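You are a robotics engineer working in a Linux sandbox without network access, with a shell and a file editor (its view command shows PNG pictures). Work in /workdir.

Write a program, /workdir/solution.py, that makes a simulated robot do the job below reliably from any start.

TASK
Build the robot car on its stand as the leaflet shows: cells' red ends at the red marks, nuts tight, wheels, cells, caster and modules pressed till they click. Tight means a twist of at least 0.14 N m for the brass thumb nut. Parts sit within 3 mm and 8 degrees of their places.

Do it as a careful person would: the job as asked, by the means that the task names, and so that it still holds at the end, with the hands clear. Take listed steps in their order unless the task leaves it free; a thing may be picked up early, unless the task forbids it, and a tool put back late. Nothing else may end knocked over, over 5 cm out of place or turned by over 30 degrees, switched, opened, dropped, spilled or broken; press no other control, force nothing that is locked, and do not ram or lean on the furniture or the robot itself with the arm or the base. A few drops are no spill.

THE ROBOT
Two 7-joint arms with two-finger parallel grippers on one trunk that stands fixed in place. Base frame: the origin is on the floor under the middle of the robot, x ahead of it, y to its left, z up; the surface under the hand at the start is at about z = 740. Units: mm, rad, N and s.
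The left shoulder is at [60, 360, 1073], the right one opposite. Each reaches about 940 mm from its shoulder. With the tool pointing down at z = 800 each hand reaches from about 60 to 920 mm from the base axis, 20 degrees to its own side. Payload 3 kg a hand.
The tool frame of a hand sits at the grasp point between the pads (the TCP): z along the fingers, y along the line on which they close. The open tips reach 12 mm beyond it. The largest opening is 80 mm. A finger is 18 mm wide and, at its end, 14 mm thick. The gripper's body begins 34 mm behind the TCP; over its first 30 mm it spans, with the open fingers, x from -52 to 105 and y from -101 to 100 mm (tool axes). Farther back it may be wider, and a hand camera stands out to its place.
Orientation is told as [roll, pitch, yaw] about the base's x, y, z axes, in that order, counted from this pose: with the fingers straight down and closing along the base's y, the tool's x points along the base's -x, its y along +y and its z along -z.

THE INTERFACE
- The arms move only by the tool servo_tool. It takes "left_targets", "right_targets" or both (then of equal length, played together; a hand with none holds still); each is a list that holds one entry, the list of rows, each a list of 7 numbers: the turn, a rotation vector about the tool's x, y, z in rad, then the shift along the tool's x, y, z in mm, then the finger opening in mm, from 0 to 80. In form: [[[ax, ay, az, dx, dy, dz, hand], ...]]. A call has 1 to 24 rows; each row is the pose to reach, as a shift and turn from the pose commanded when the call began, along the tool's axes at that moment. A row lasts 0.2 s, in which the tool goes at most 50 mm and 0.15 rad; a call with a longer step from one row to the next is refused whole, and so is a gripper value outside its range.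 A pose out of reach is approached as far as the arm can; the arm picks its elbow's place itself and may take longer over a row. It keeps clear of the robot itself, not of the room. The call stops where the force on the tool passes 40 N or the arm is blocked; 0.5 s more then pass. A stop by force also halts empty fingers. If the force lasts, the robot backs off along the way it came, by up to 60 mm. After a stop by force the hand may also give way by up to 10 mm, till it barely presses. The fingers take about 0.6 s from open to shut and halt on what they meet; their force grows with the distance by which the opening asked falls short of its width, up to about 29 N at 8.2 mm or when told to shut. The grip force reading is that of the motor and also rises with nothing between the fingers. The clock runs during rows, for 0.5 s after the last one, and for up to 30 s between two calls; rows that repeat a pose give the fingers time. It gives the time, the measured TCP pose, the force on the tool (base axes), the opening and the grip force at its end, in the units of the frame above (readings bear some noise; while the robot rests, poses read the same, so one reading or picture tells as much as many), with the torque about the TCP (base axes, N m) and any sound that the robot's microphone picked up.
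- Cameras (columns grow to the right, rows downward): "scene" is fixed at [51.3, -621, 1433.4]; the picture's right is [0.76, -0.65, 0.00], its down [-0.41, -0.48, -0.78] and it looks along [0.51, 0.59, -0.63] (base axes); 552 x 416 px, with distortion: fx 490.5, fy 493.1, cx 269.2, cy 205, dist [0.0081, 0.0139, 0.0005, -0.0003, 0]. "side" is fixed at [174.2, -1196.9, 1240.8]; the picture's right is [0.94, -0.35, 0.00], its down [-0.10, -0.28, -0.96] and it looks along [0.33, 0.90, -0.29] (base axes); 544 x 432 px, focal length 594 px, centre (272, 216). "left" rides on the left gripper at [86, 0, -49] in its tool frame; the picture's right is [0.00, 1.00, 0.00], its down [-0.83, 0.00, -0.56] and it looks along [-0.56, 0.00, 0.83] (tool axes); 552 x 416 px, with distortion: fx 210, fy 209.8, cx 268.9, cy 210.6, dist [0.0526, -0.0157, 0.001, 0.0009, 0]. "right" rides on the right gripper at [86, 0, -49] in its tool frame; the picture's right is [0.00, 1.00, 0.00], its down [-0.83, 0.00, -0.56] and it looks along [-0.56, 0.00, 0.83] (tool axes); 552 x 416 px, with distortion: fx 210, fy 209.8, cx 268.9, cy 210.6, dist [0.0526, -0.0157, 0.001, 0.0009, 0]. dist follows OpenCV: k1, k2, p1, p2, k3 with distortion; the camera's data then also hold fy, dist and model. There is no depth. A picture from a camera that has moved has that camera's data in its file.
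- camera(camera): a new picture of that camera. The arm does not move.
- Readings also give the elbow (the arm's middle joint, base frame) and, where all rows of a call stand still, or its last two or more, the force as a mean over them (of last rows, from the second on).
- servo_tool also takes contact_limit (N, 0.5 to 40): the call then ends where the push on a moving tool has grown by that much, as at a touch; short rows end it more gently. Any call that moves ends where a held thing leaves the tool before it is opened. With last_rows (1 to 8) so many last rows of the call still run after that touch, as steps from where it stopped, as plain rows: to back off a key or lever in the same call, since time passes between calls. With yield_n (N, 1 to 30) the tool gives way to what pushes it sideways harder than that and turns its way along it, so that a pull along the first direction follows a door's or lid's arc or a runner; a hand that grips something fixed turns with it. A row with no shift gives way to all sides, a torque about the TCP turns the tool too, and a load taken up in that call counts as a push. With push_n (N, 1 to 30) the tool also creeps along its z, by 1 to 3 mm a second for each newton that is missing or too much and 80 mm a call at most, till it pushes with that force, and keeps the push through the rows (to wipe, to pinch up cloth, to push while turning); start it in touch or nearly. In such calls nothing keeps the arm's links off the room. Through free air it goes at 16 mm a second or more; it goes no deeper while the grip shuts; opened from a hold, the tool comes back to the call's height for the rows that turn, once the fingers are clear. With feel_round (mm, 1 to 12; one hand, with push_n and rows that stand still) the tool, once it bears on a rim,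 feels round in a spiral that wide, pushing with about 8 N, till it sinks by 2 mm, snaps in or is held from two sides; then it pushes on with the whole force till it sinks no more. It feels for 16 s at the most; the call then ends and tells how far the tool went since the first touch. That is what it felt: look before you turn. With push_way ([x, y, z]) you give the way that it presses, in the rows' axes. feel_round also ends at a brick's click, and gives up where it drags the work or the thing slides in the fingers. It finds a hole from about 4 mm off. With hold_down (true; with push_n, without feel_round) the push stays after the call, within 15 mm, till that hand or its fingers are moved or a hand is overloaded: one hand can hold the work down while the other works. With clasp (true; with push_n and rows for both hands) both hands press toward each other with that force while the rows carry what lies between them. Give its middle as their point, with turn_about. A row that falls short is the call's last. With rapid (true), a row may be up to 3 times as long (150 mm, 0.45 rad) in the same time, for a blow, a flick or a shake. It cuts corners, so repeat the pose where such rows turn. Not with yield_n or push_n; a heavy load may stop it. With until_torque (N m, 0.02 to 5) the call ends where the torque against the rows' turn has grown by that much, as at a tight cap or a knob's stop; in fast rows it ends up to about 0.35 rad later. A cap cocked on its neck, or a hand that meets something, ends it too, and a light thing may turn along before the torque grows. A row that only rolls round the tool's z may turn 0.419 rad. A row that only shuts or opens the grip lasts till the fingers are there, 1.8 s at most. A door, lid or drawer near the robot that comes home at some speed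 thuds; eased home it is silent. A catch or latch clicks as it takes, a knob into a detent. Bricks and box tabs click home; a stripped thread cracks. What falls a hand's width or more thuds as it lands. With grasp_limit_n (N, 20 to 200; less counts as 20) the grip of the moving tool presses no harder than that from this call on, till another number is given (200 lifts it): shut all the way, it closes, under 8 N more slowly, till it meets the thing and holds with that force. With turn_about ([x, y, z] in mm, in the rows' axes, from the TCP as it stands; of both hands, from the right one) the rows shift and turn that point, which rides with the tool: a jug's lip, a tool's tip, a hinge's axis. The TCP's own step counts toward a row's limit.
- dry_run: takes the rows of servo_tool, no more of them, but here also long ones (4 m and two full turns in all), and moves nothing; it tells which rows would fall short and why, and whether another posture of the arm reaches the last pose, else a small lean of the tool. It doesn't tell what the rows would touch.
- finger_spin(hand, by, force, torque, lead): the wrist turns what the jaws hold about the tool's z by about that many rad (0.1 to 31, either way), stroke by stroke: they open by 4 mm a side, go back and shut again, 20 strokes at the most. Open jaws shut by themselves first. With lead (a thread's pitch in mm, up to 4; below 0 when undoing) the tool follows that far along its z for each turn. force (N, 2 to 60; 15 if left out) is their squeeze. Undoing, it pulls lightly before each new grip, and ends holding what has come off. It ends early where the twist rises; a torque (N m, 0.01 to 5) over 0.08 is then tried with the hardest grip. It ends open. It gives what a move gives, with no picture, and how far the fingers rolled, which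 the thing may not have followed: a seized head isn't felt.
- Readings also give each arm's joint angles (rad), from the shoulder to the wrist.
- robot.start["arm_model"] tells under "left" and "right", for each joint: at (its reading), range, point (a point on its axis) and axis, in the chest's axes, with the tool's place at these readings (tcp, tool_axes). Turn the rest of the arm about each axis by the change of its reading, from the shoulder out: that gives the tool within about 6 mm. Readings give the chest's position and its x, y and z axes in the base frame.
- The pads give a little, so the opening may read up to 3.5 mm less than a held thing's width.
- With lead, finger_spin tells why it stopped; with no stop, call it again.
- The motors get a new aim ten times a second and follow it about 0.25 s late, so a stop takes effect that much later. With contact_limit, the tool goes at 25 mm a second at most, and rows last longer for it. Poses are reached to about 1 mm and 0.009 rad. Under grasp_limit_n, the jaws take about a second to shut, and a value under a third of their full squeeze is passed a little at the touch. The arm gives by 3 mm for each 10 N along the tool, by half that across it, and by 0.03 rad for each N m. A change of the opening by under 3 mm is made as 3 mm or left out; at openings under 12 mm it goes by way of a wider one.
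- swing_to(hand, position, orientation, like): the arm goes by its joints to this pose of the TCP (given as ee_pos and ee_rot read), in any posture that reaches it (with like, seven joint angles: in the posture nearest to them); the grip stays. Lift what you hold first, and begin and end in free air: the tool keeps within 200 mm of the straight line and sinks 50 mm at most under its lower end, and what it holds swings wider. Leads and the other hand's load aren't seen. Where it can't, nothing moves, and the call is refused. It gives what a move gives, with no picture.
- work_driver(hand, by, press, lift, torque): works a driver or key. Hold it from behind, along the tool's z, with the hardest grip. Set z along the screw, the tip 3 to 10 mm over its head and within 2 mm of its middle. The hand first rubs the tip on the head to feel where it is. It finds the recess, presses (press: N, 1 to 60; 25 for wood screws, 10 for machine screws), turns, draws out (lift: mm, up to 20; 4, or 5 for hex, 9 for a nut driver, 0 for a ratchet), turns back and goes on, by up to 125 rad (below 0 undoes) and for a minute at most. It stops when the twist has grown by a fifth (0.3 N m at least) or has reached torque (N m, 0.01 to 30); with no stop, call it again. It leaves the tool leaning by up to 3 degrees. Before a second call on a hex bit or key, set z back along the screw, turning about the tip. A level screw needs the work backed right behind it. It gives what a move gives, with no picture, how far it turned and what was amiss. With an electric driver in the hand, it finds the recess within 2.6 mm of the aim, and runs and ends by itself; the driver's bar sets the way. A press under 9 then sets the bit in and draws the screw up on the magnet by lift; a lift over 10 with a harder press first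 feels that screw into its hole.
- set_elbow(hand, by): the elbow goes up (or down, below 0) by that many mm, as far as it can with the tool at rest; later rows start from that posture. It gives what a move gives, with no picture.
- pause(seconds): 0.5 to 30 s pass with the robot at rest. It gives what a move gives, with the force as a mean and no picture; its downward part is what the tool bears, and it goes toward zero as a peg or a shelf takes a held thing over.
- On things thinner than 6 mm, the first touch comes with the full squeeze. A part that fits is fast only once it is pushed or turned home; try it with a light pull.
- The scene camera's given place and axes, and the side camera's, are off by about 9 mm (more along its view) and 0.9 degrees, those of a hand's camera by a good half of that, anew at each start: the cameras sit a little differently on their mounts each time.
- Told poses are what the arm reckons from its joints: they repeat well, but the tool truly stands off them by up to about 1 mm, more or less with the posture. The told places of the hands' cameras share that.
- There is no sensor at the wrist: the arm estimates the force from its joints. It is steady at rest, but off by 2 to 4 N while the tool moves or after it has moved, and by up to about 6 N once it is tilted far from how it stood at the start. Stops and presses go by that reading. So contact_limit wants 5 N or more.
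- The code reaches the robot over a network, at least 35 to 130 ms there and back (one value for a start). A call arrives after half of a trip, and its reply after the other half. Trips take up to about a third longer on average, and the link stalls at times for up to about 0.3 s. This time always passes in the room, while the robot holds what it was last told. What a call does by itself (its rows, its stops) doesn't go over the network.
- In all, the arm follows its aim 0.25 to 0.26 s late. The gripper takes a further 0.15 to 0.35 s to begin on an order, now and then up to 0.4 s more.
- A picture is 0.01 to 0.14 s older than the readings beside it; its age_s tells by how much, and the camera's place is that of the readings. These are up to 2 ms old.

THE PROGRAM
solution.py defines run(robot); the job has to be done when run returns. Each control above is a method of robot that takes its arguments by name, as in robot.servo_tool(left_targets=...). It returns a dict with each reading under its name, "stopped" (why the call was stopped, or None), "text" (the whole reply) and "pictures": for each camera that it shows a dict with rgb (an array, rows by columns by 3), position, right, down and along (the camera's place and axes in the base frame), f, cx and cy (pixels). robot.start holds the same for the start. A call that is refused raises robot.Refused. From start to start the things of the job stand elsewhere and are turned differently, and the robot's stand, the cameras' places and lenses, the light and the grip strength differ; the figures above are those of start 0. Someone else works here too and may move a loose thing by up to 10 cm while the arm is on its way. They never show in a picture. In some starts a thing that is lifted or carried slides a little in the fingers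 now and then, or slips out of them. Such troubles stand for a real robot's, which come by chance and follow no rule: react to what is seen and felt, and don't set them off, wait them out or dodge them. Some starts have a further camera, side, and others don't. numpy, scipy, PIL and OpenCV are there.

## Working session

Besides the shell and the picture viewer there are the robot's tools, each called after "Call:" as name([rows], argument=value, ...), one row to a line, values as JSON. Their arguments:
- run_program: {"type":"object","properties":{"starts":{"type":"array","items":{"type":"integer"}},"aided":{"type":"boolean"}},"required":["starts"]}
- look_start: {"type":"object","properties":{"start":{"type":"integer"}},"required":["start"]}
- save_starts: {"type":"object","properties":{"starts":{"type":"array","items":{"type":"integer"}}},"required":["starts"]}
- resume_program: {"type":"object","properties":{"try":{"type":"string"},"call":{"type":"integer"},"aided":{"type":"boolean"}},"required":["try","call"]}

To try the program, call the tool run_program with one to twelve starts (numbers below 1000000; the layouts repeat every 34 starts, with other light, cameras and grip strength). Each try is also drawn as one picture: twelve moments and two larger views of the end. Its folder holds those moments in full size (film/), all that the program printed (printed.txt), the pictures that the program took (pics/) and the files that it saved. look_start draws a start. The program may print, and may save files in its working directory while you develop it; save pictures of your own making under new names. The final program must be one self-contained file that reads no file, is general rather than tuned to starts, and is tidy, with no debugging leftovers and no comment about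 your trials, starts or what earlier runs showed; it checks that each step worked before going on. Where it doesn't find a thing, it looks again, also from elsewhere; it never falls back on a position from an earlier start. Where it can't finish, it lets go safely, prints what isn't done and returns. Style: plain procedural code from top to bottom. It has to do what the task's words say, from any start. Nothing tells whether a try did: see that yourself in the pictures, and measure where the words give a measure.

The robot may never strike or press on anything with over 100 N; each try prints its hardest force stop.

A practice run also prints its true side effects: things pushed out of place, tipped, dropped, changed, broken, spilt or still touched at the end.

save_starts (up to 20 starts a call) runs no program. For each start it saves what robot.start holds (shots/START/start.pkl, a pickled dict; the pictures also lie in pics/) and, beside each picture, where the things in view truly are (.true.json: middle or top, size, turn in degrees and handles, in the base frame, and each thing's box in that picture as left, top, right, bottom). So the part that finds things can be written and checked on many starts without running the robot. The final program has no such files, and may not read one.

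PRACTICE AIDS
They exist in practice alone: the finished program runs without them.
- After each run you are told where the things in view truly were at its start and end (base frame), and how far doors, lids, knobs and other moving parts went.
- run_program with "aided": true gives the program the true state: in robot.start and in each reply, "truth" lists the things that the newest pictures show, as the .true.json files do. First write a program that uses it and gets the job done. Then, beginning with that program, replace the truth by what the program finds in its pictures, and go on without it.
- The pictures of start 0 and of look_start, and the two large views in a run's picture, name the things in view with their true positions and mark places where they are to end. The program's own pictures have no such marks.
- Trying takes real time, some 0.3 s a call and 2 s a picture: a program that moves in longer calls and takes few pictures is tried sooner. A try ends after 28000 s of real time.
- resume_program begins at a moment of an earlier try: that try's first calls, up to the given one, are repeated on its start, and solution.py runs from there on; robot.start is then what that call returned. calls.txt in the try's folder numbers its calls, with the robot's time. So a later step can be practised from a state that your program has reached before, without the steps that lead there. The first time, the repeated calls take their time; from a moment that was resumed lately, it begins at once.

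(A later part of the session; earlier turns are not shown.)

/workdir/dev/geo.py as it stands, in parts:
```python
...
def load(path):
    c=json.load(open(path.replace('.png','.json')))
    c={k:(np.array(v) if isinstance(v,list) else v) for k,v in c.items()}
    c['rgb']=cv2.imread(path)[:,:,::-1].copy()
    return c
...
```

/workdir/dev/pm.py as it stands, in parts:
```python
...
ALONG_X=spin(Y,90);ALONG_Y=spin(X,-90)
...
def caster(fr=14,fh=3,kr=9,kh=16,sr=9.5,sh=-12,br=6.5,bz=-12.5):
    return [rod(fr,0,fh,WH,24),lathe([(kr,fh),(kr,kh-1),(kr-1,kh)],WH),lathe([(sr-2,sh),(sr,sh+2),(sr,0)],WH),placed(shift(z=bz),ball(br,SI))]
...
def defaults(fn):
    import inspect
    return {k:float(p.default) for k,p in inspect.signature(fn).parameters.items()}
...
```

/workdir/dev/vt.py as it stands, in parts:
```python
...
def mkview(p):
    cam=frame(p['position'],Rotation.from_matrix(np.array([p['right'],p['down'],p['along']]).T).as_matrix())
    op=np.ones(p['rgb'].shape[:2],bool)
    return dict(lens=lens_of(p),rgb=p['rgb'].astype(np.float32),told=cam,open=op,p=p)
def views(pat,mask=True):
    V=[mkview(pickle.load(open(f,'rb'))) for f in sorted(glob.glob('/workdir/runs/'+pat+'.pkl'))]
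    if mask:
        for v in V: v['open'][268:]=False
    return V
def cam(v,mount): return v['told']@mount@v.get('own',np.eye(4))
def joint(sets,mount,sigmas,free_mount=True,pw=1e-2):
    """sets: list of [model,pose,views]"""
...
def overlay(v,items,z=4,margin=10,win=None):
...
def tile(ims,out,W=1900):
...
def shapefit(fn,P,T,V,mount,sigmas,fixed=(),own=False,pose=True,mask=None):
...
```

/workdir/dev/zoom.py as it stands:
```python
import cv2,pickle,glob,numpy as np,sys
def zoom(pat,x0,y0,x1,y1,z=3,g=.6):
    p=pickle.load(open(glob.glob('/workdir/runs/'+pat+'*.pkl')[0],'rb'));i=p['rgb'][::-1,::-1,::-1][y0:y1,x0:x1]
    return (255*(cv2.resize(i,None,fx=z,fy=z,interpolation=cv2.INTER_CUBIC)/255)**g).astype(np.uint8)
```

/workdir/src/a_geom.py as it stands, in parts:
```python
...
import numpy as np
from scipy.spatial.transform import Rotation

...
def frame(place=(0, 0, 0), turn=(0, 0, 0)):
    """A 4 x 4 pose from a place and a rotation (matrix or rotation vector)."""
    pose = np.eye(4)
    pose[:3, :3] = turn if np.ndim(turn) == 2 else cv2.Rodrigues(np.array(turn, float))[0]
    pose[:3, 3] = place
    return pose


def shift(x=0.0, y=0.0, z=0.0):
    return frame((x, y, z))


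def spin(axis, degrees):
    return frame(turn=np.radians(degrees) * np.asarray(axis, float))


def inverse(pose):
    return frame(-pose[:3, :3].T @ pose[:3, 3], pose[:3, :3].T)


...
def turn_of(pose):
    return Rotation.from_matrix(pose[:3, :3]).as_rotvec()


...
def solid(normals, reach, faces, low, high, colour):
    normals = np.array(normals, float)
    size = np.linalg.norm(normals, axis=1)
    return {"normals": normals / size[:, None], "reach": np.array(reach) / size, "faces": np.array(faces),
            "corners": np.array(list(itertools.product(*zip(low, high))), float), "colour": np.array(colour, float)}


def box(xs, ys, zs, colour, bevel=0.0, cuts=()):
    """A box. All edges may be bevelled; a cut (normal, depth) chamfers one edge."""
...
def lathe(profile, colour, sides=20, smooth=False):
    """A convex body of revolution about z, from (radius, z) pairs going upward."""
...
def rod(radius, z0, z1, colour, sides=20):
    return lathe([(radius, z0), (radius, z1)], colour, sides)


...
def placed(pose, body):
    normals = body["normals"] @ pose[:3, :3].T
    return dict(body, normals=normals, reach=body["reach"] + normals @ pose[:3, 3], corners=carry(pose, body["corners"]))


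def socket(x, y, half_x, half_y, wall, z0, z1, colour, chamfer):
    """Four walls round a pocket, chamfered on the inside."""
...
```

View /workdir/v/a.png

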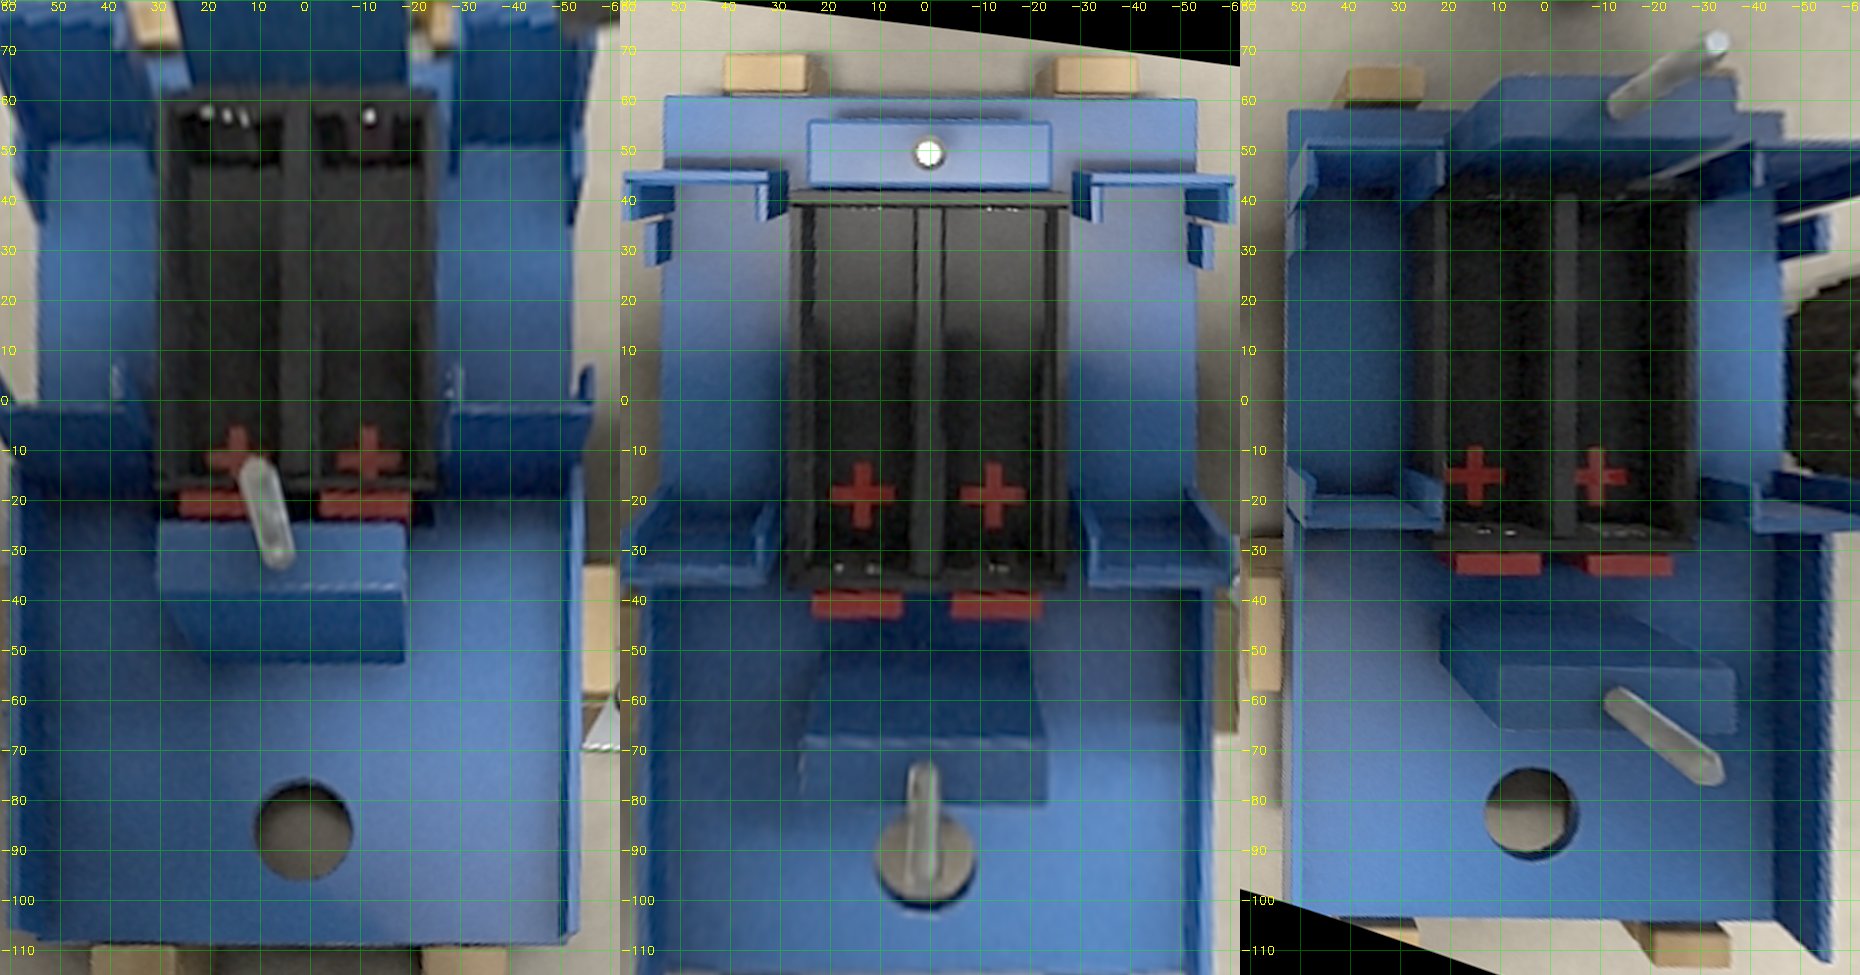

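```bash
cd /workdir/dev; export OMP_NUM_THREADS=1 OPENBLAS_NUM_THREADS=1; cat >> pm.py <<'EOF'
CB=(.25,.45,.85);WO=(1,.75,.45);DK=(1.1,1.12,1.1)
def chassis(x0=-110,x1=60,hy=51.5,th=2.5,hx=-87.5,hr=9.5,px=5,py=20,ph=24,sh=40,sr=2.4,b0=-28.5,b1=41,by=25,bh=10.5,bw=2.5,bm=2.7,bf=2,
            m0=-22,m1=46.5,mi=26.5,mo=52,mh=18,mw=2.2,ml=9,wh=8,ww=2,s0=28,s1=37.5,sth=8,cx=-16,cy=12.5,r0=-33,rh=10,rw=8):
    m=[box((x0,x1),(-hy,hy),(-th,0),CB),placed(shift(hx),rod(hr,-1,.03,BK,24)),box((b0+.1,b1-.1),(-by+.1,by-.1),(0,bf),BK),box((b0+.1,b1-.1),(-bm,bm),(0,bh-.05),BK)]
    m+=socket((b0+b1)/2,0,(b1-b0)/2-bw,by-bw,bw,0,bh,BK,.8)
    for s in(1,-1):
        m+=[box((50*s-px,50*s+px),(-py,py),(0,ph),CB),placed(shift(50*s),lathe([(sr,ph),(sr,sh-1.5),(sr-.8,sh)],SI,12,True)),
            box((x0,m0),(s*hy,s*(hy-ww)),(0,wh),CB),box((s0,s1),(s*mo,s*(mo-mw)),(0,sth),CB),
            box((cx-6,cx+6),(s*cy-1.3,s*cy+1.3),(0,bf+.1),RD),box((cx-1.3,cx+1.3),(s*cy-6,s*cy+6),(0,bf+.11),RD),box((r0,b0),(s*cy-rw,s*cy+rw),(0,rh),RD)]
        for e,d in((m0,1),(m1,-1)):
            m+=[box((e,e+d*mw),(s*mi,s*mo),(0,mh),CB,cuts=[((d,0,1),1.3)]),box((e+d*.05,e+d*ml),(s*mi,s*(mi+mw)),(0,mh),CB,cuts=[((0,s,1),1.3)]),box((e+d*.05,e+d*ml),(s*mo,s*(mo-mw)),(0,mh),CB,cuts=[((0,-s,1),1.3)])]
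    return m
EOF
cat > t5.py <<'EOF'
from pm import *
C=views('006_start4/*_chassis');m,T=pickle.load(open('tmp.pkl','rb'));T=T@shift(z=765.6)
P=defaults(chassis);t=time.time()
S=[[chassis(**P),T,C]];m,ag=joint(S,m,[2,1.4,1,1]);T=S[0][1];print(ag,m[:3,3],np.degrees(turn_of(m)),T[:3,3],np.degrees(turn_of(T)),time.time()-t)
for r in range(2):
    P,T=shapefit(chassis,P,T,C,m,[1.2,1] if r==0 else [.8]);S=[[chassis(**P),T,C]];m,ag=joint(S,m,[1,1,1]);T=S[0][1];print(ag,m[:3,3],np.degrees(turn_of(m)),T[:3,3],np.degrees(turn_of(T)),time.time()-t)
pickle.dump((m,P,T),open('fit4c.pkl','wb'))
tile([overlay(C[i],[(chassis(**P),inverse(cam(C[i],m))@T)],3,4) for i in (8,12,10,5)],'a')
EOF
python t5.py
```

```text
[0.59] [-5.55 -2.76 -6.53] [0.1  0.06 0.05] [674.89 -70.31 766.52] [-0.29  0.13  0.04] 4.185856580734253
x0=-109.86 x1=60.27 hy=51.64 th=2.48 hx=-86.90 hr=9.69 px=5.21 py=19.81 ph=23.22 sh=40.48 sr=2.30 b0=-28.91 b1=41.30 by=25.13 bh=10.00 bw=2.96 bm=2.37 bf=0.54 m0=-22.19 m1=46.82 mi=26.57 mo=51.87 mh=18.12 mw=2.56 ml=8.83 wh=8.97 ww=2.05 s0=28.68 s1=36.90 sth=8.27 cx=-15.73 cy=12.48 r0=-33.14 rh=9.78 rw=8.03
[0.71] [-5.93 -2.72 -6.4 ] [0.16 0.19 0.11] [674.82 -70.26 766.65] [-0.11  0.01  0.03] 59.87141561508179
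x0=-109.88 x1=60.33 hy=51.69 th=2.46 hx=-86.88 hr=9.71 px=5.24 py=19.73 ph=22.99 sh=40.33 sr=2.31 b0=-29.02 b1=41.33 by=25.16 bh=9.85 bw=3.00 bm=2.27 bf=0.34 m0=-22.26 m1=46.77 mi=26.72 mo=51.78 mh=18.10 mw=2.57 ml=8.70 wh=9.09 ww=2.07 s0=28.84 s1=36.95 sth=8.36 cx=-15.76 cy=12.48 r0=-33.22 rh=9.66 rw=8.02
[0.73] [-5.97 -2.75 -6.36] [0.16 0.21 0.13] [674.86 -70.26 766.68] [-0.11 -0.07  0.01] 89.24419856071472
```

View /workdir/v/a.png

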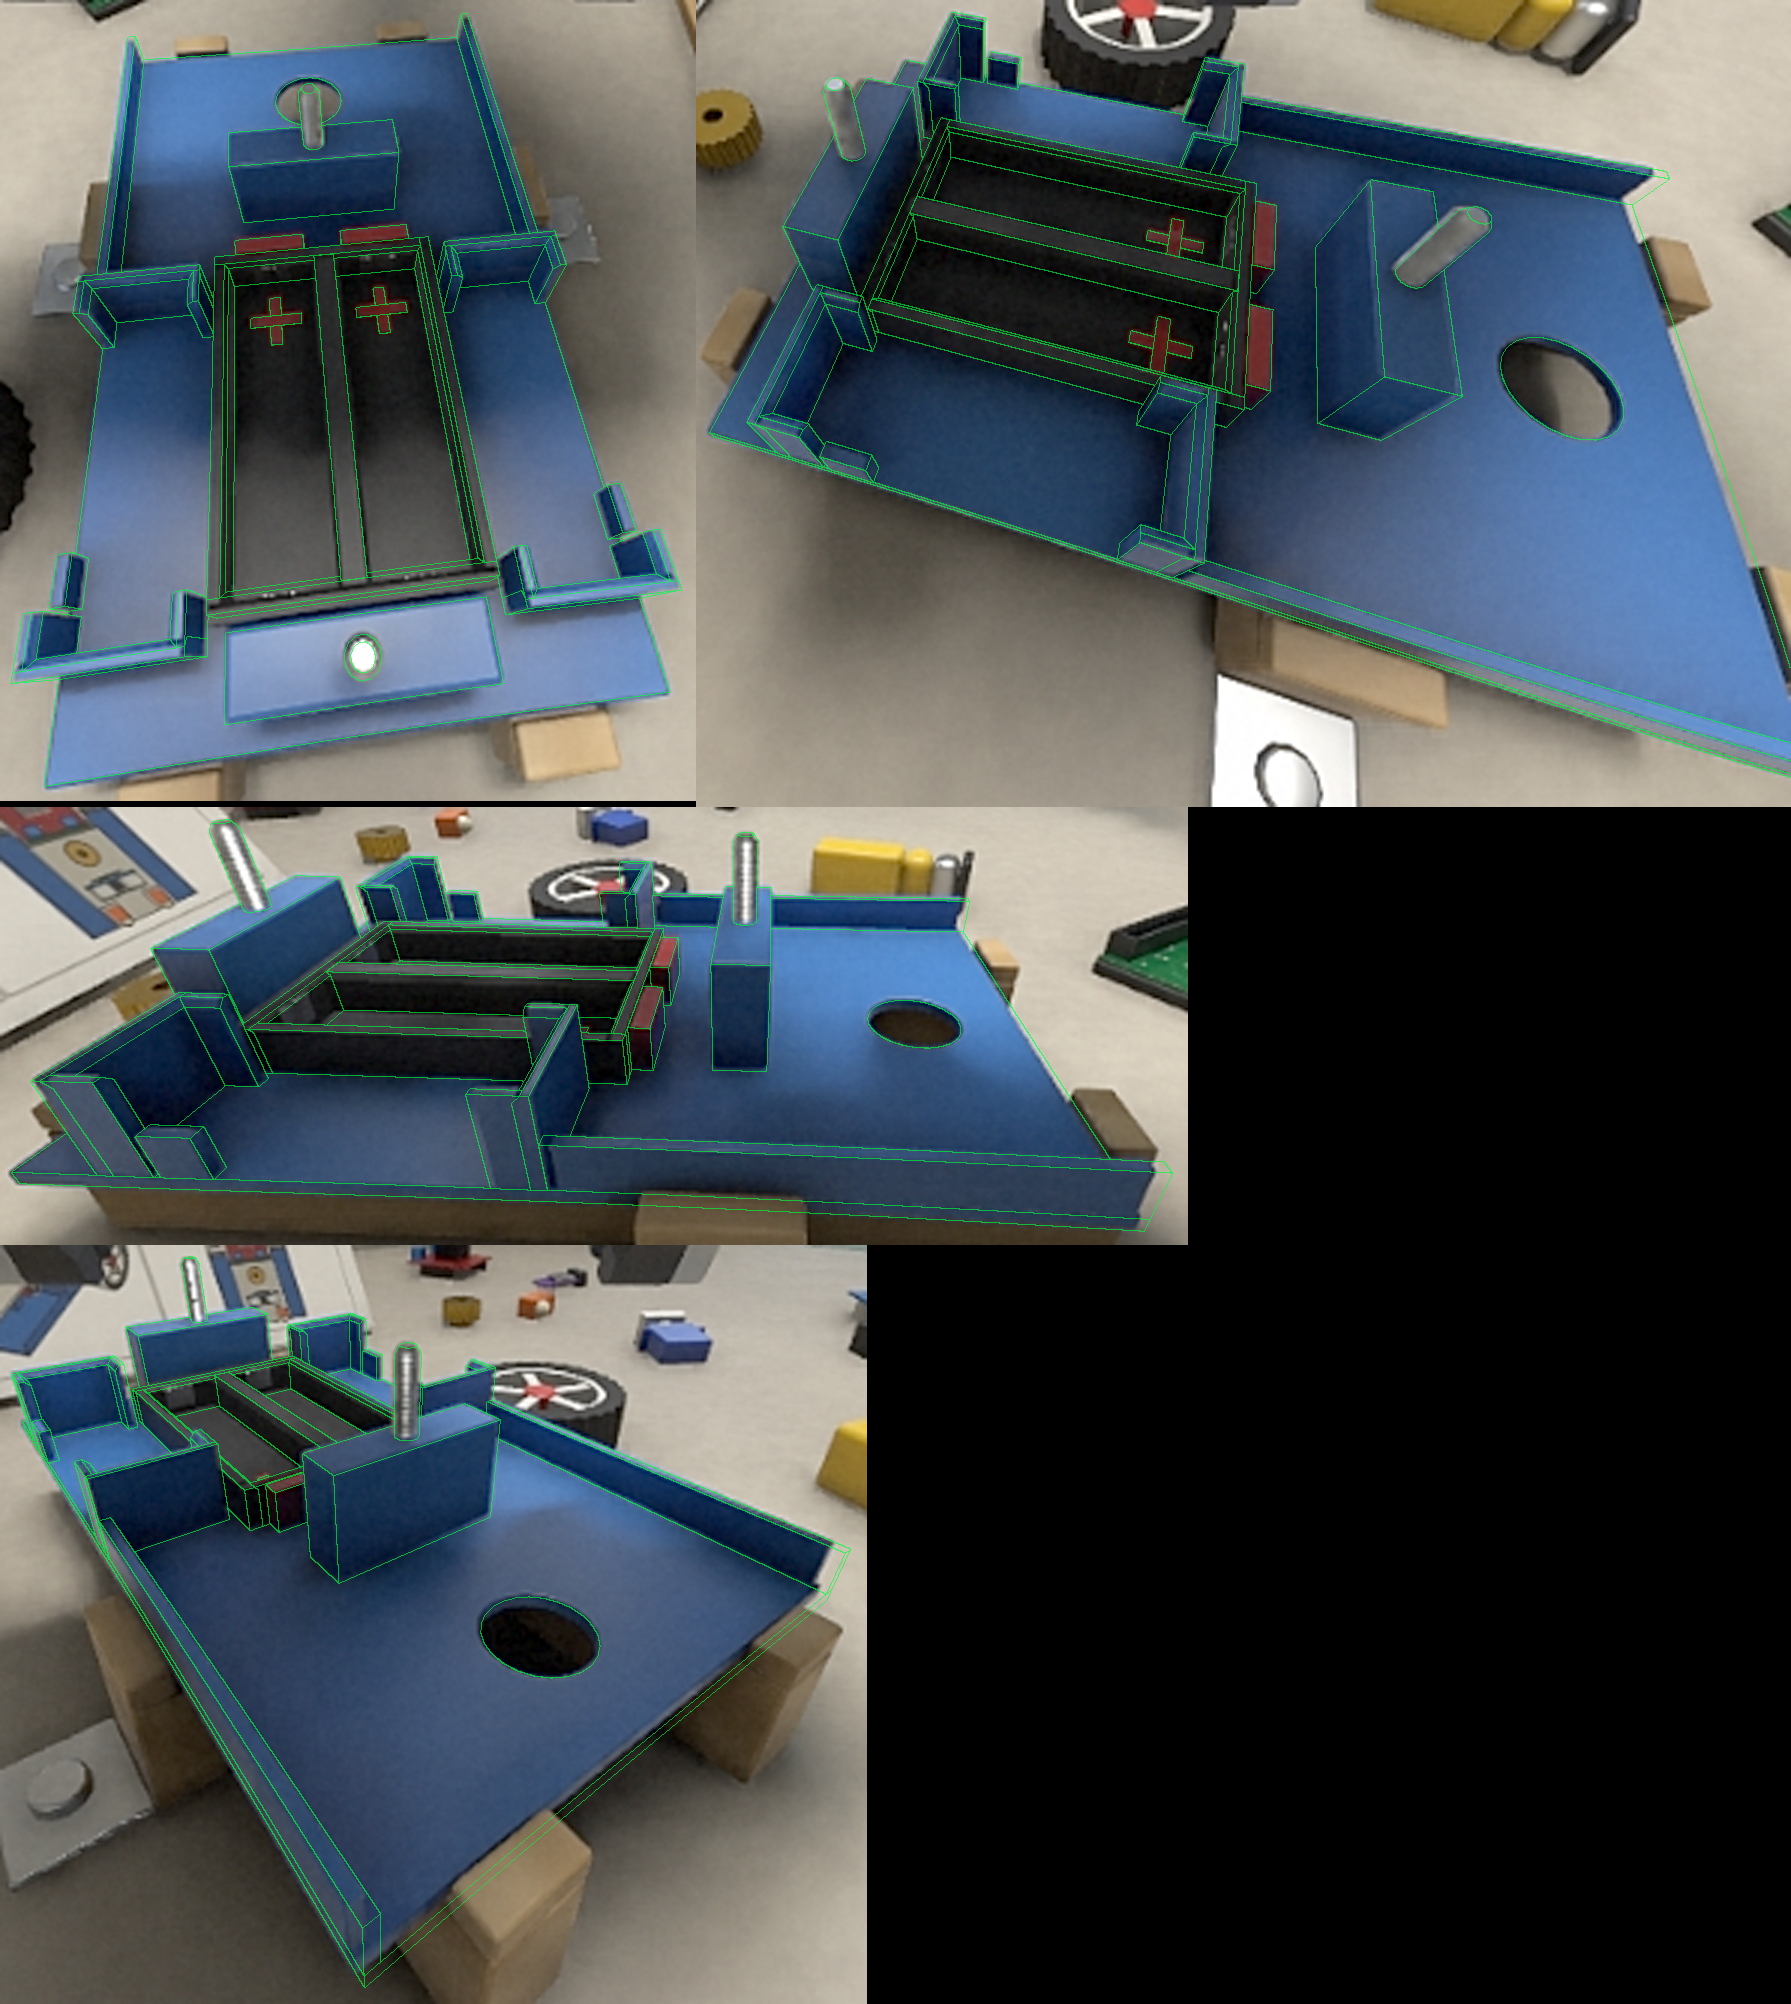

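```bash
cd /workdir/dev; export OMP_NUM_THREADS=1 OPENBLAS_NUM_THREADS=1; cat >> pm.py <<'EOF'
def stand(f0=-116,f1=-108.5,r0=61,r1=68.5,y0=23,y1=38,top=0.5,s0=-61,s1=-35,sy0=52.5,sy1=60,t0=-61,t1=-35,ty=86,ry=38):
    m=[]
    for s in(1,-1):
        m+=[box((f0,f1),(s*y0,s*y1),(-26.6,top),WO),box((r0,r1),(s*y0,s*y1),(-26.6,top),WO),box((s0,s1),(s*sy0,s*sy1),(-26.6,top),WO),box((t0,t1),(s*sy1,s*ty),(-26.6,-24.6),SI),box((f1,r0),(s*y0,s*ry),(-26.6,-2.6),WO)]
    return m
def deck(x0=-85,x1=85,hy=28.5,w0=3,w1=60,wy=52,th=3,h0=-29,h1=71,hr=3,c0=-13,c1=57,cy=28.5,cw=2,ch=7,vx=-56,vhx=8.5,vhy=14,sh=9,sw=2.2,lx=-77,ly=19.5,lh=8.5,rx=19,ry=40,rhx=11.5,rhy=7.5,zx=19,zy=-40,zh=9.5):
    m=[box((x0,x1),(-hy,hy),(0,th),DK),box((w0,w1),(-wy,wy),(0.01,th-.01),DK)]+[placed(shift(h),rod(hr,1,th+.03,BK,16)) for h in(h0,h1)]
    m+=socket((c0+c1)/2,0,(c1-c0)/2-cw,cy-cw,cw,th,ch,DK,.8)
    for x,y,a,b in((vx,0,vhx,vhy),(lx,ly,lh,lh),(lx,-ly,lh,lh),(rx,ry,rhx,rhy),(zx,zy,zh,zh)): m+=socket(x,y,a-sw,b-sw,sw,th,sh,BK,1.2)
    return m
EOF
cat > t5.py <<'EOF'
from pm import *
C=views('006_start4/*_chassis');m,P,T=pickle.load(open('fit4c.pkl','rb'));P['x0']=-107.5
Q=defaults(stand);both=lambda **k:chassis(**P)+stand(**k)
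Q,_=shapefit(both,Q,T,C[::2],m,[3,2,1.4,1],pose=False)
both=lambda **k:chassis(**k)+stand(**Q)
P,T=shapefit(both,P,T,C,m,[.8]);S=[[both(**P),T,C]];m,ag=joint(S,m,[1,1,1]);T=S[0][1];print(ag,m[:3,3],np.degrees(turn_of(m)),T[:3,3],np.degrees(turn_of(T)))
pickle.dump((m,P,T),open('fit4c.pkl','wb'))
D=views('006_start4/*_deck')[:9]
S=[[deck(),shift(557,136,758)@spin(Z,-9),D]];_,ag=joint(S,m,[4,3,3,2,2,1.4,1,1],False);Td=S[0][1];print(ag,Td[:3,3],np.degrees(turn_of(Td)))
pickle.dump(Td,open('tmp.pkl','wb'))
tile([overlay(D[i],[(deck(),inverse(cam(D[i],m))@Td)],3,8) for i in (0,4,8,3)],'a')
from zoom import *
cv2.imwrite('../v/b.png',np.vstack([np.hstack([zoom('006_start4/%03d'%k,130,120,430,330,3,1) for k in ks]) for ks in ((4,5),(6,9))]))
EOF
python t5.py
```

```text
f0=-116.12 f1=-109.57 r0=62.24 r1=68.77 y0=22.71 y1=38.34 top=1.49 s0=-61.84 s1=-34.25 sy0=52.32 sy1=60.44 t0=-60.51 t1=-34.60 ty=85.88 ry=37.90
x0=-107.70 x1=60.51 hy=51.74 th=2.37 hx=-86.88 hr=9.70 px=5.26 py=19.68 ph=22.90 sh=40.25 sr=2.32 b0=-29.08 b1=41.37 by=25.17 bh=9.81 bw=3.01 bm=2.27 bf=0.31 m0=-22.29 m1=46.74 mi=26.86 mo=51.69 mh=18.10 mw=2.55 ml=8.59 wh=9.13 ww=2.09 s0=28.97 s1=37.01 sth=8.36 cx=-15.77 cy=12.48 r0=-33.25 rh=9.65 rw=8.00
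[0.71] [-6.07 -2.8  -6.21] [0.15 0.25 0.17] [674.76 -70.27 766.69] [-0.11 -0.06  0.  ]
[0.67] [557.27 135.13 758.53] [ 0.02 -0.31 -9.4 ]
```

View /workdir/v/a.png

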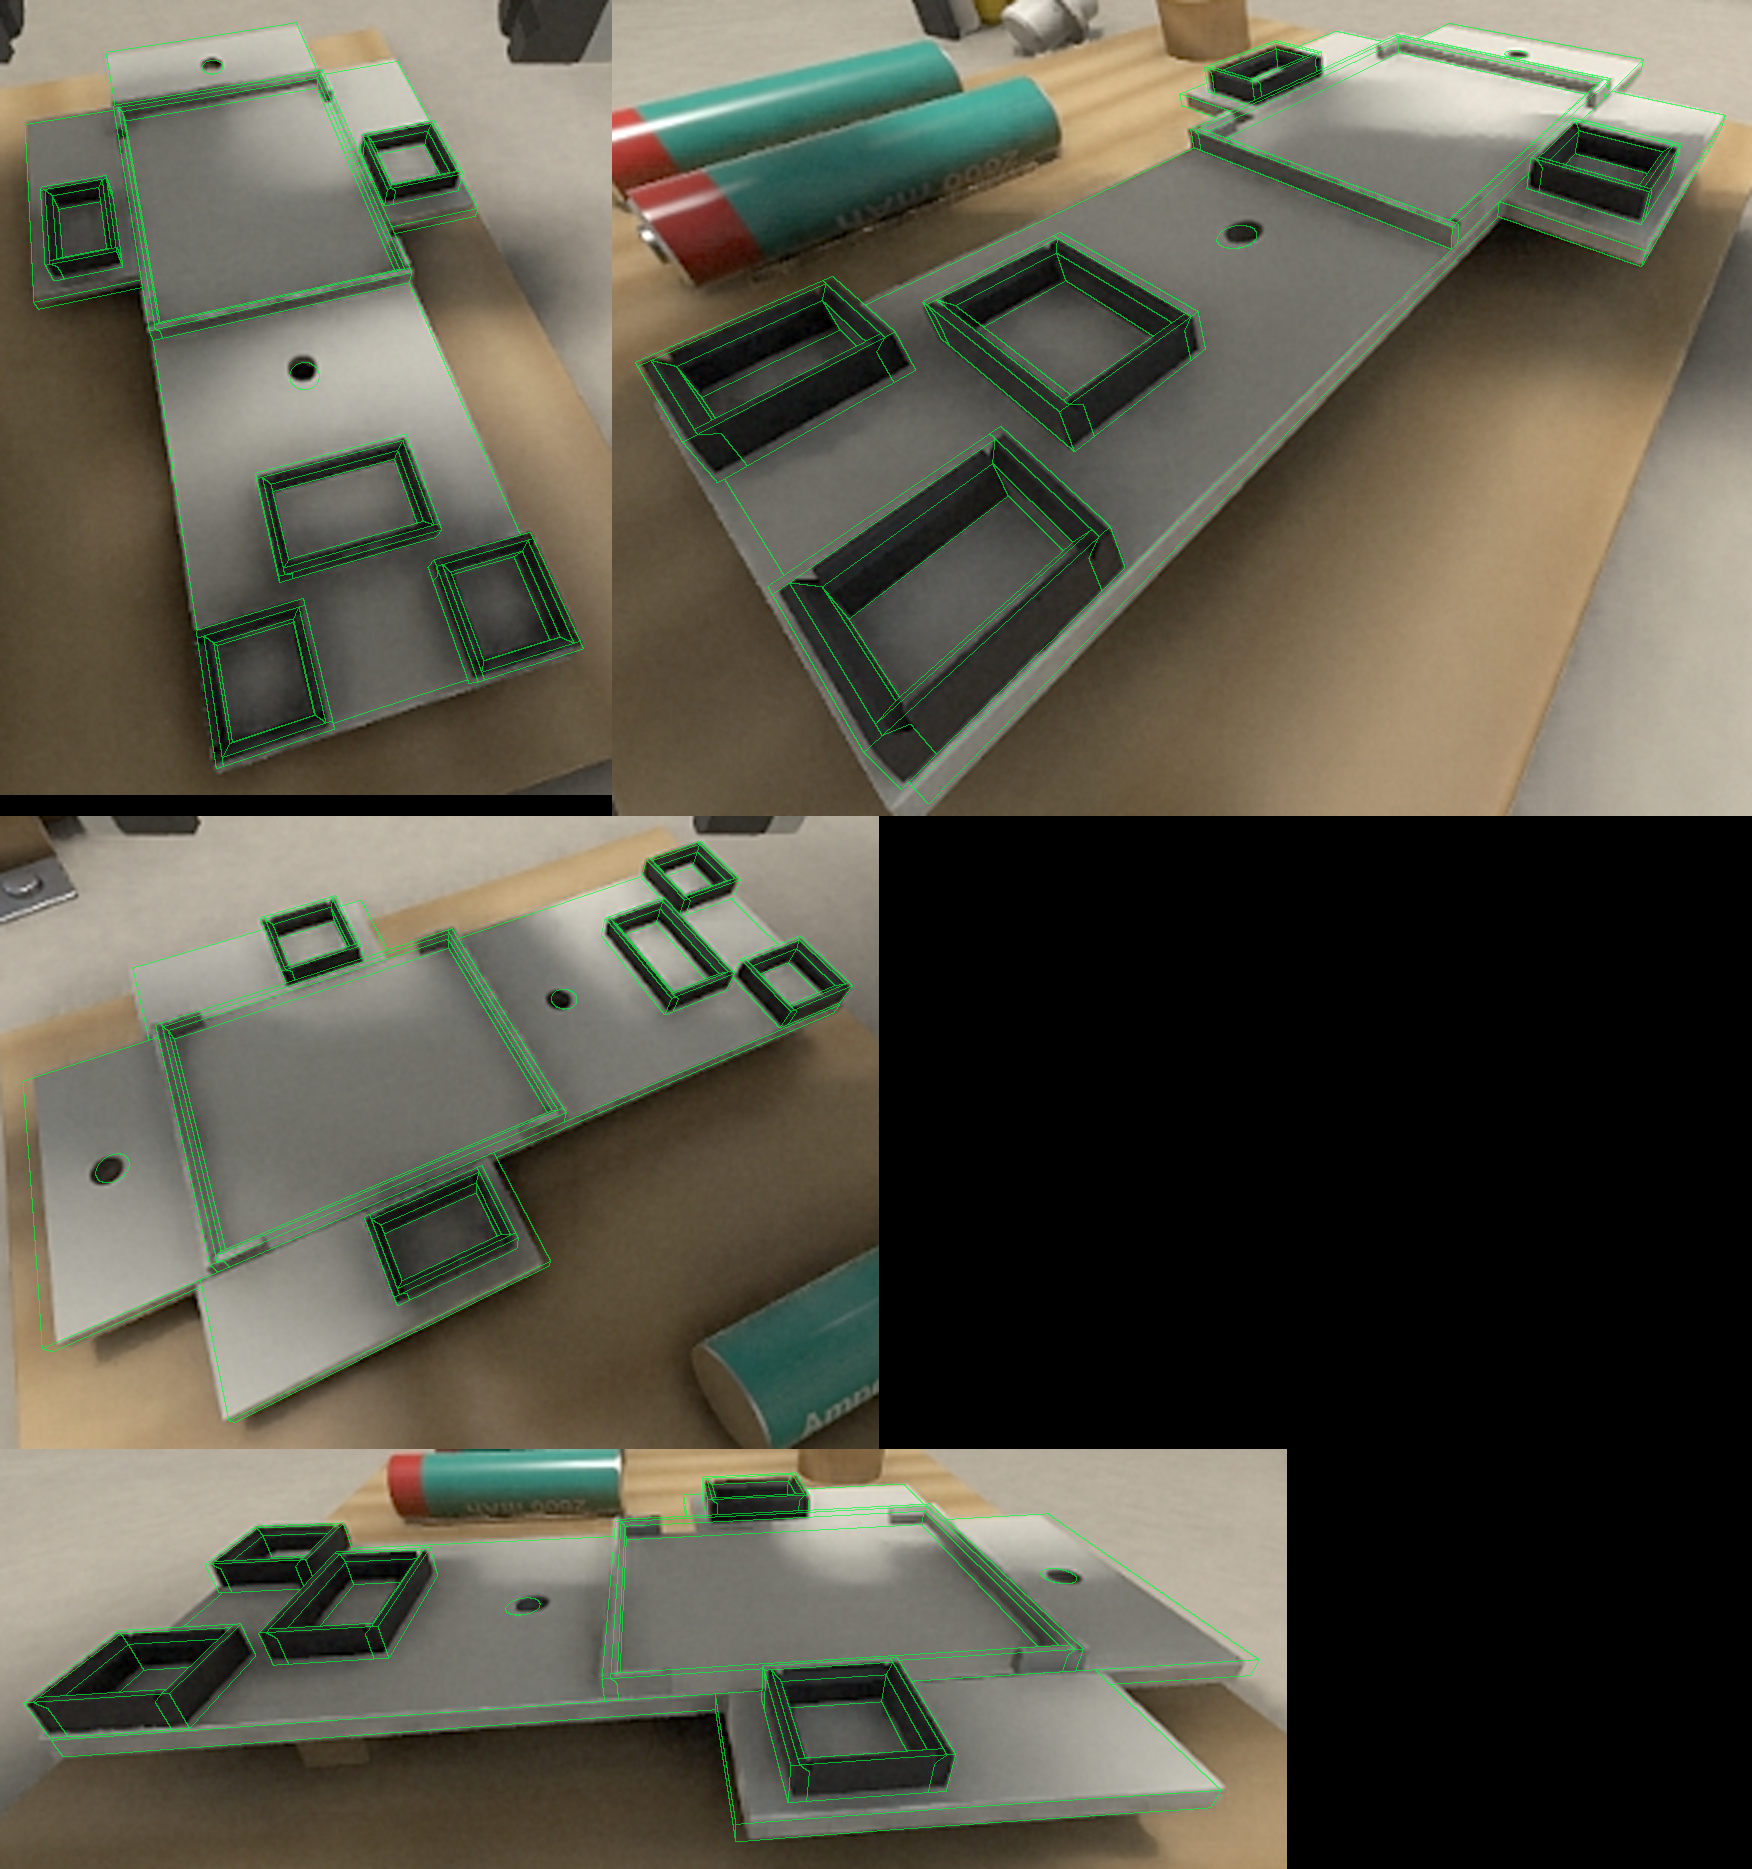

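View /workdir/v/b.png

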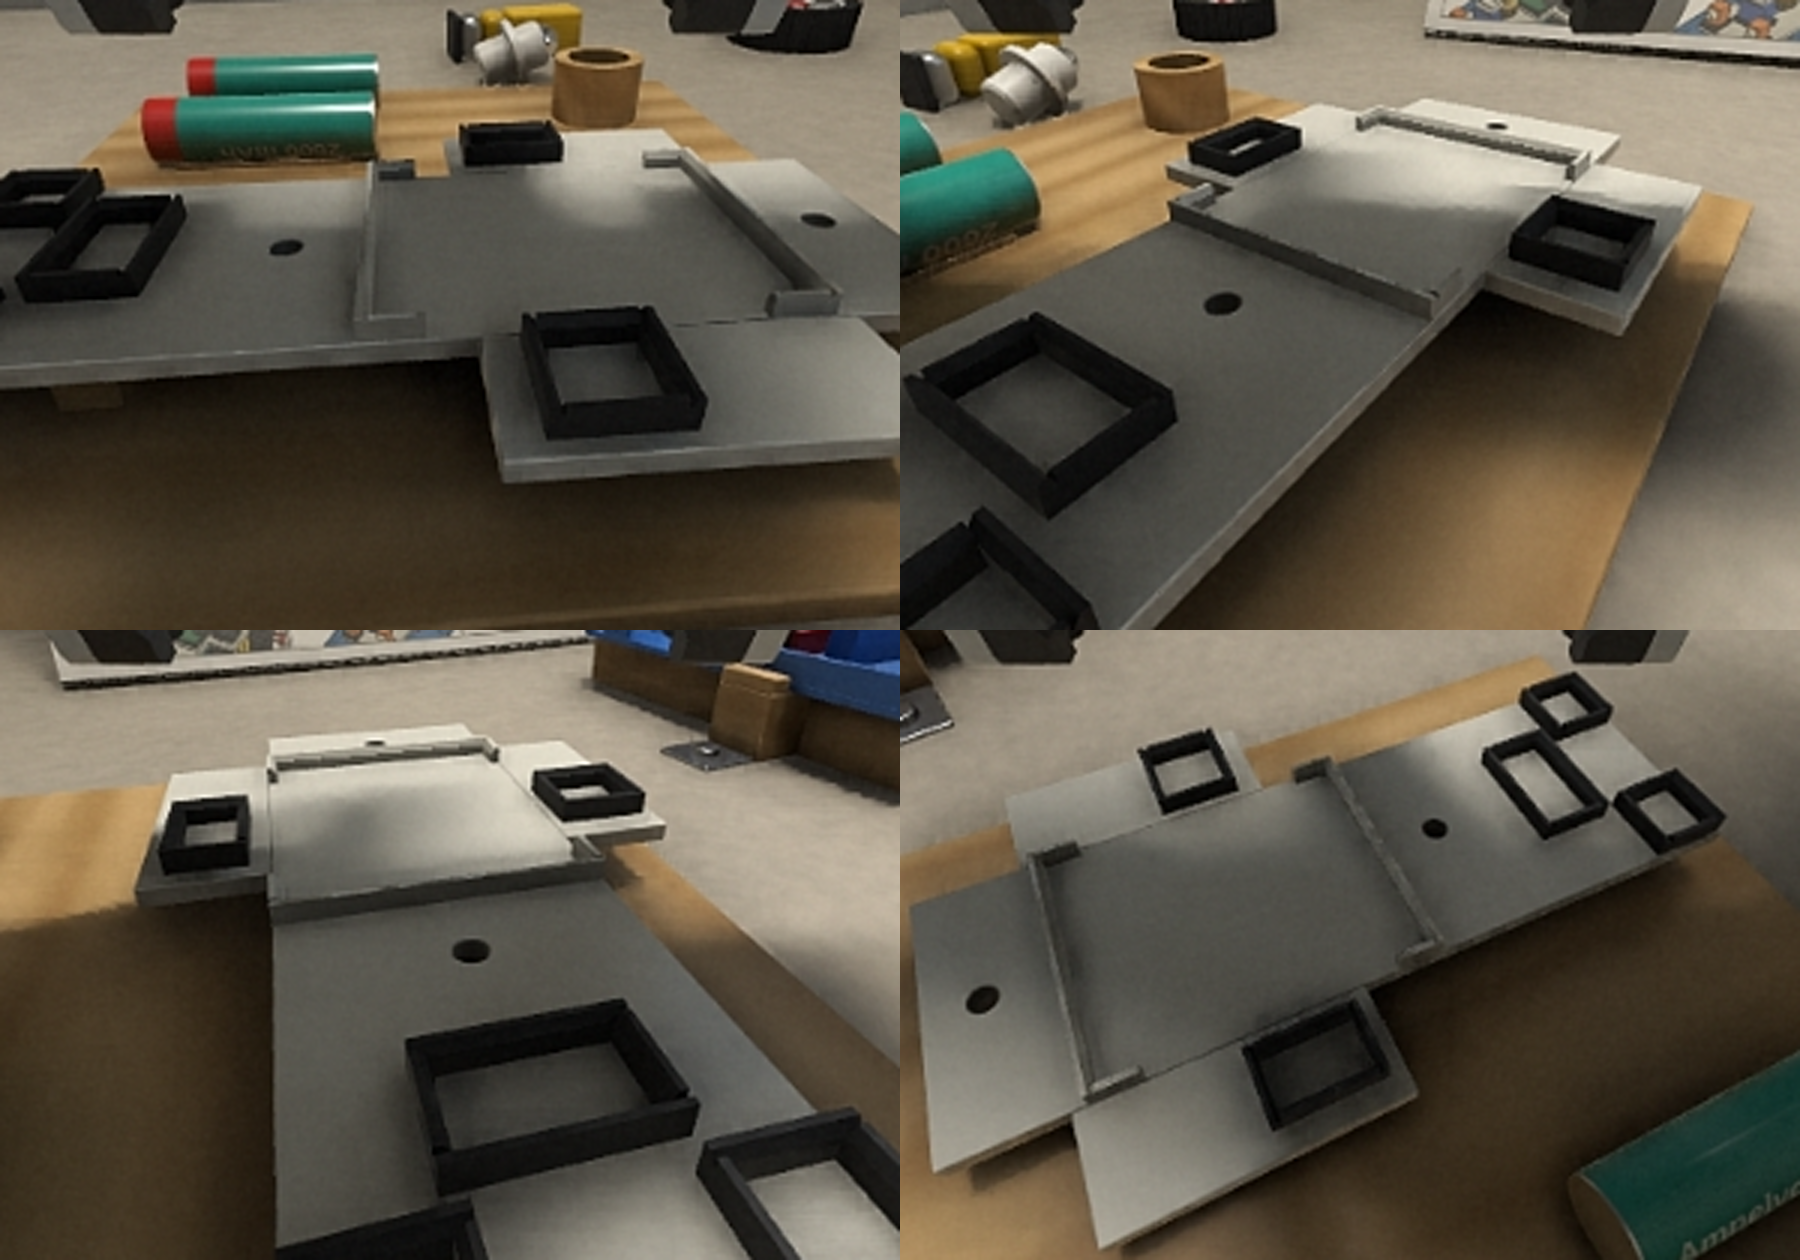

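```bash
cd /workdir/dev; export OMP_NUM_THREADS=1 OPENBLAS_NUM_THREADS=1; cat >> ../src/a_geom.py <<'EOF'


def hull(points, colour):
    planes = np.unique(ConvexHull(points).equations.round(4), axis=0)
    return dict(solid(planes[:, :3], -planes[:, 3], range(len(planes)), (0, 0, 0), (0, 0, 0), colour), corners=np.array(points, float))
EOF
sed -i 's/^from scipy.spatial.transform import Rotation/from scipy.spatial import ConvexHull\nfrom scipy.spatial.transform import Rotation/' ../src/a_geom.py
cat >> pm.py <<'EOF'
def deck(x0=-107.5,x1=61.5,hy=28.5,w0=-18.5,w1=38.5,wy=52,th=3,hr=2.8,c0=-34.5,c1=35.5,cy=28.5,cw=2,cl=10,ch=7,vx=-77.5,vhx=8.5,vhy=14,sh=9,sw=2.2,lx=-98.5,ly=19.5,lh=8.5,rx=-2.5,ry=40,rhx=11.5,rhy=7.5,zx=-2.5,zy=-40,zh=9.5,hx=50):
    m=[box((x0,x1),(-hy,hy),(0,th),DK),box((w0,w1),(-wy,wy),(0.01,th-.01),DK)]+[placed(shift(h),rod(hr,1,th+.03,BK,16)) for h in(-hx,hx)]
    for e,d in((c0,1),(c1,-1)):
        m+=[box((e,e+d*cw),(-cy,cy),(th,ch),DK,cuts=[((d,0,1),1.2)])]+[box((e+d*.05,e+d*cl),(s*cy,s*(cy-cw)),(th,ch),DK,cuts=[((0,-s,1),1.2)]) for s in(1,-1)]
    for x,y,a,b in((vx,0,vhx,vhy),(lx,ly,lh,lh),(lx,-ly,lh,lh),(rx,ry,rhx,rhy),(zx,zy,zh,zh)): m+=socket(x,y,a-sw,b-sw,sw,th,sh,BK,1.2)
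    return m
def cell(r=9,h=32.5,red=-23,e=-31.5,nr=3):
    return [placed(ALONG_X,b) for b in (rod(r,red,h,TE),rod(r,e,red,RD),rod(nr,-32.5,e,SI,12))]
PAD=(.3,.3,.32);FW=(1,1.03,1.08)
def finger(g,px=8.7,p0=-5.5,p1=12.2,py=8.6,pc=2,ty=13.6,tx=8.7,k0=8,k1=15.2,kz=-6,e0=17.5,e1=26,ez=-26,ex=10.5,b0=8.5,bz=-26.5):
    def slab(rows,c): return hull([(s*x,g/2+y,z) for x,ys,z in rows for y in ys for s in(1,-1)],c)
    one=[slab([(px,(0,py),p0),(px,(0,py),p1-pc),(px-pc,(0,py),p1)],PAD),slab([(tx,(py,ty),kz),(tx,(py,ty),p1-pc),(tx-pc,(py,ty),p1)],FW),
         slab([(tx,(k0,k1),kz),(ex,(e0,e1),ez)],FW),box((-ex,ex),(g/2+e0,g/2+e1),(-42,ez),FW),box((-ex,ex),(g/2+b0,g/2+e0),(-42,bz),FW)]
    return one+[placed(spin(Z,180),b) for b in one]
EOF
cat > t5.py <<'EOF'
from pm import *
m,Pc,T=pickle.load(open('fit4c.pkl','rb'));Td=pickle.load(open('tmp.pkl','rb'))@shift(21.5)
D=views('006_start4/*_deck')[:9]
P,Td=shapefit(deck,defaults(deck),Td,D,m,[2,1.4,1,.8],fixed=('hx',))
S=[[deck(**P),Td,D]];_,ag=joint(S,m,[1,1],False);Td=S[0][1];print(ag,Td[:3,3],np.degrees(turn_of(Td)))
ims=[overlay(D[i],[(deck(**P),inverse(cam(D[i],m))@Td)],2,8) for i in (0,8)]
V=views('006_start4/*_caster');_,P,Tc,_=pickle.load(open('fit4.pkl','rb'));P=defaults(caster)
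S=[[caster(**P),Tc,V]];joint(S,m,[3,2,2,1.4,1],False);Tc=S[0][1]
P,Tc=shapefit(caster,P,Tc,V,m,[1.6,1.2,1,1,.8,.8]);print(Tc[:3,3],Tc[:3,2])
ims+=[overlay(v,[(caster(**P),inverse(cam(v,m))@Tc)],4,6) for v in V[2:14:2]]
S=[[cell(),shift(526,226,755)@spin(Z,-9),D]];_,ag=joint(S,m,[3,2,2,1.4,1],False);Tl=S[0][1]
P,Tl=shapefit(cell,defaults(cell),Tl,D,m,[1.6,1.2,1,1]);print(ag,Tl[:3,3])
ims+=[overlay(v,[(cell(**P),inverse(cam(v,m))@Tl)],3,6) for v in (D[4],D[7])]
tile(ims,'a')
EOF
python t5.py
cat > t6.py <<'EOF'
from pm import *
m,Pc,T=pickle.load(open('fit4c.pkl','rb'))
# own fingers (gap 80 and 14) and the other hand's fingers, left camera of start 4
def tool(p): return frame(p['tool'][0],p['tool'][1])
A=views('006_start4/*_caster',False)[::4]
B=views('007_start4/*',False) if 0 else None
fs=sorted(glob.glob('/workdir/runs/007_start4/*.pkl'));PS=[pickle.load(open(f,'rb')) for f in fs]
V=[];
for v in A: v['told']=inverse(tool(v['p']))@v['told'];v['open'][400:]=False;v['g']=v['p']['gap'];V.append(v)
for k in range(0,30,5):
    v=mkview(PS[k]);v['told']=inverse(tool(PS[k]))@v['told'];v['open'][400:]=False;v['g']=v['p']['gap'];V.append(v)
print([v['g'] for v in V])
O=[]
for k in (10,15,20,25):
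    v=mkview(PS[k]);v['told']=inverse(tool(PS[k+1]))@v['told'];v['open'][270:]=False;v['g']=PS[k+1]['gap'];O.append(v)
P=defaults(lambda px=8.7,p0=-5.5,p1=12.2,py=8.6,pc=2,ty=13.6,tx=8.7,k0=8,k1=15.2,kz=-6,e0=17.5,e1=26,ez=-26,ex=10.5,b0=8.5,bz=-26.5:0)
for v in V+O:
    S=[[finger(v['g'],**P),np.eye(4),[v]]];_,ag=joint(S,m,[2,1.4,1,1],False,1.);print(ag,S[0][1][:3,3],np.degrees(turn_of(S[0][1])))
tile([overlay(v,[(finger(v['g'],**P),inverse(cam(v,m)))],3,6) for v in (V[0],V[-1],O[0],O[3])],'b')
EOF
python t6.py
```

```text
x0=-108.51 x1=60.45 hy=29.08 w0=-19.23 w1=38.44 wy=52.30 th=5.00 hr=2.86 c0=-35.76 c1=34.59 cy=29.02 cw=3.51 cl=10.82 ch=8.94 vx=-78.71 vhx=8.26 vhy=13.76 sh=10.35 sw=2.05 lx=-99.30 ly=19.84 lh=8.29 rx=-3.31 ry=40.00 rhx=11.18 rhy=7.19 zx=-3.24 zy=-39.75 zh=9.25 hx=50.00
[0.76] [579.47 131.38 756.69] [-0.04 -0.07 -9.44]
fr=13.86 fh=1.40 kr=8.94 kh=15.10 sr=9.35 sh=-14.04 br=6.68 bz=-13.56
[625.45 295.8  752.62] [-0.92  0.1  -0.37]
r=8.80 h=30.89 red=-23.22 e=-31.98 nr=5.57
[0.53] [526.26 224.67 755.11]
[80.1, 80.1, 80.1, 80.1, 13.8, 13.8, 13.8, 13.8, 13.8, 13.8]
[0.68] [ 1.14 -0.77  0.  ] [-0.22 -1.1  -0.59]
[0.49] [ 1.64  0.42 -0.08] [-0.09 -0.42  0.02]
[0.5] [ 0.79 -0.71 -0.24] [ 0.42 -1.05  1.03]
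[0.52] [-0.42 -0.17  0.36] [ 0.04 -1.39  0.19]
[0.43] [ 0.26 -0.95 -0.11] [ 1.28 -0.45  2.3 ]
[0.5] [ 1.91 -1.2  -0.76] [ 0.11 -0.34 -0.05]
[0.43] [ 2.87 -0.38 -0.23] [1.12 0.17 0.11]
[0.4] [ 3.04 -0.18 -0.57] [ 0.52  0.43 -0.95]
[0.42] [0.93 0.83 0.45] [-1.66  0.55 -2.72]
[0.41] [1.36 0.7  0.34] [-1.68  1.08 -2.52]
[0.64] [-5.56  5.05  5.09] [-0.75 -0.29 -0.07]
[0.58] [-3.    2.98  1.65] [-1.07 -2.07 -1.05]
[0.63] [ 3.36 -1.19  2.3 ] [-0.61  5.26  1.08]
[0.51] [-4.81  1.44  2.55] [ 1.13 -6.31  5.78]
```

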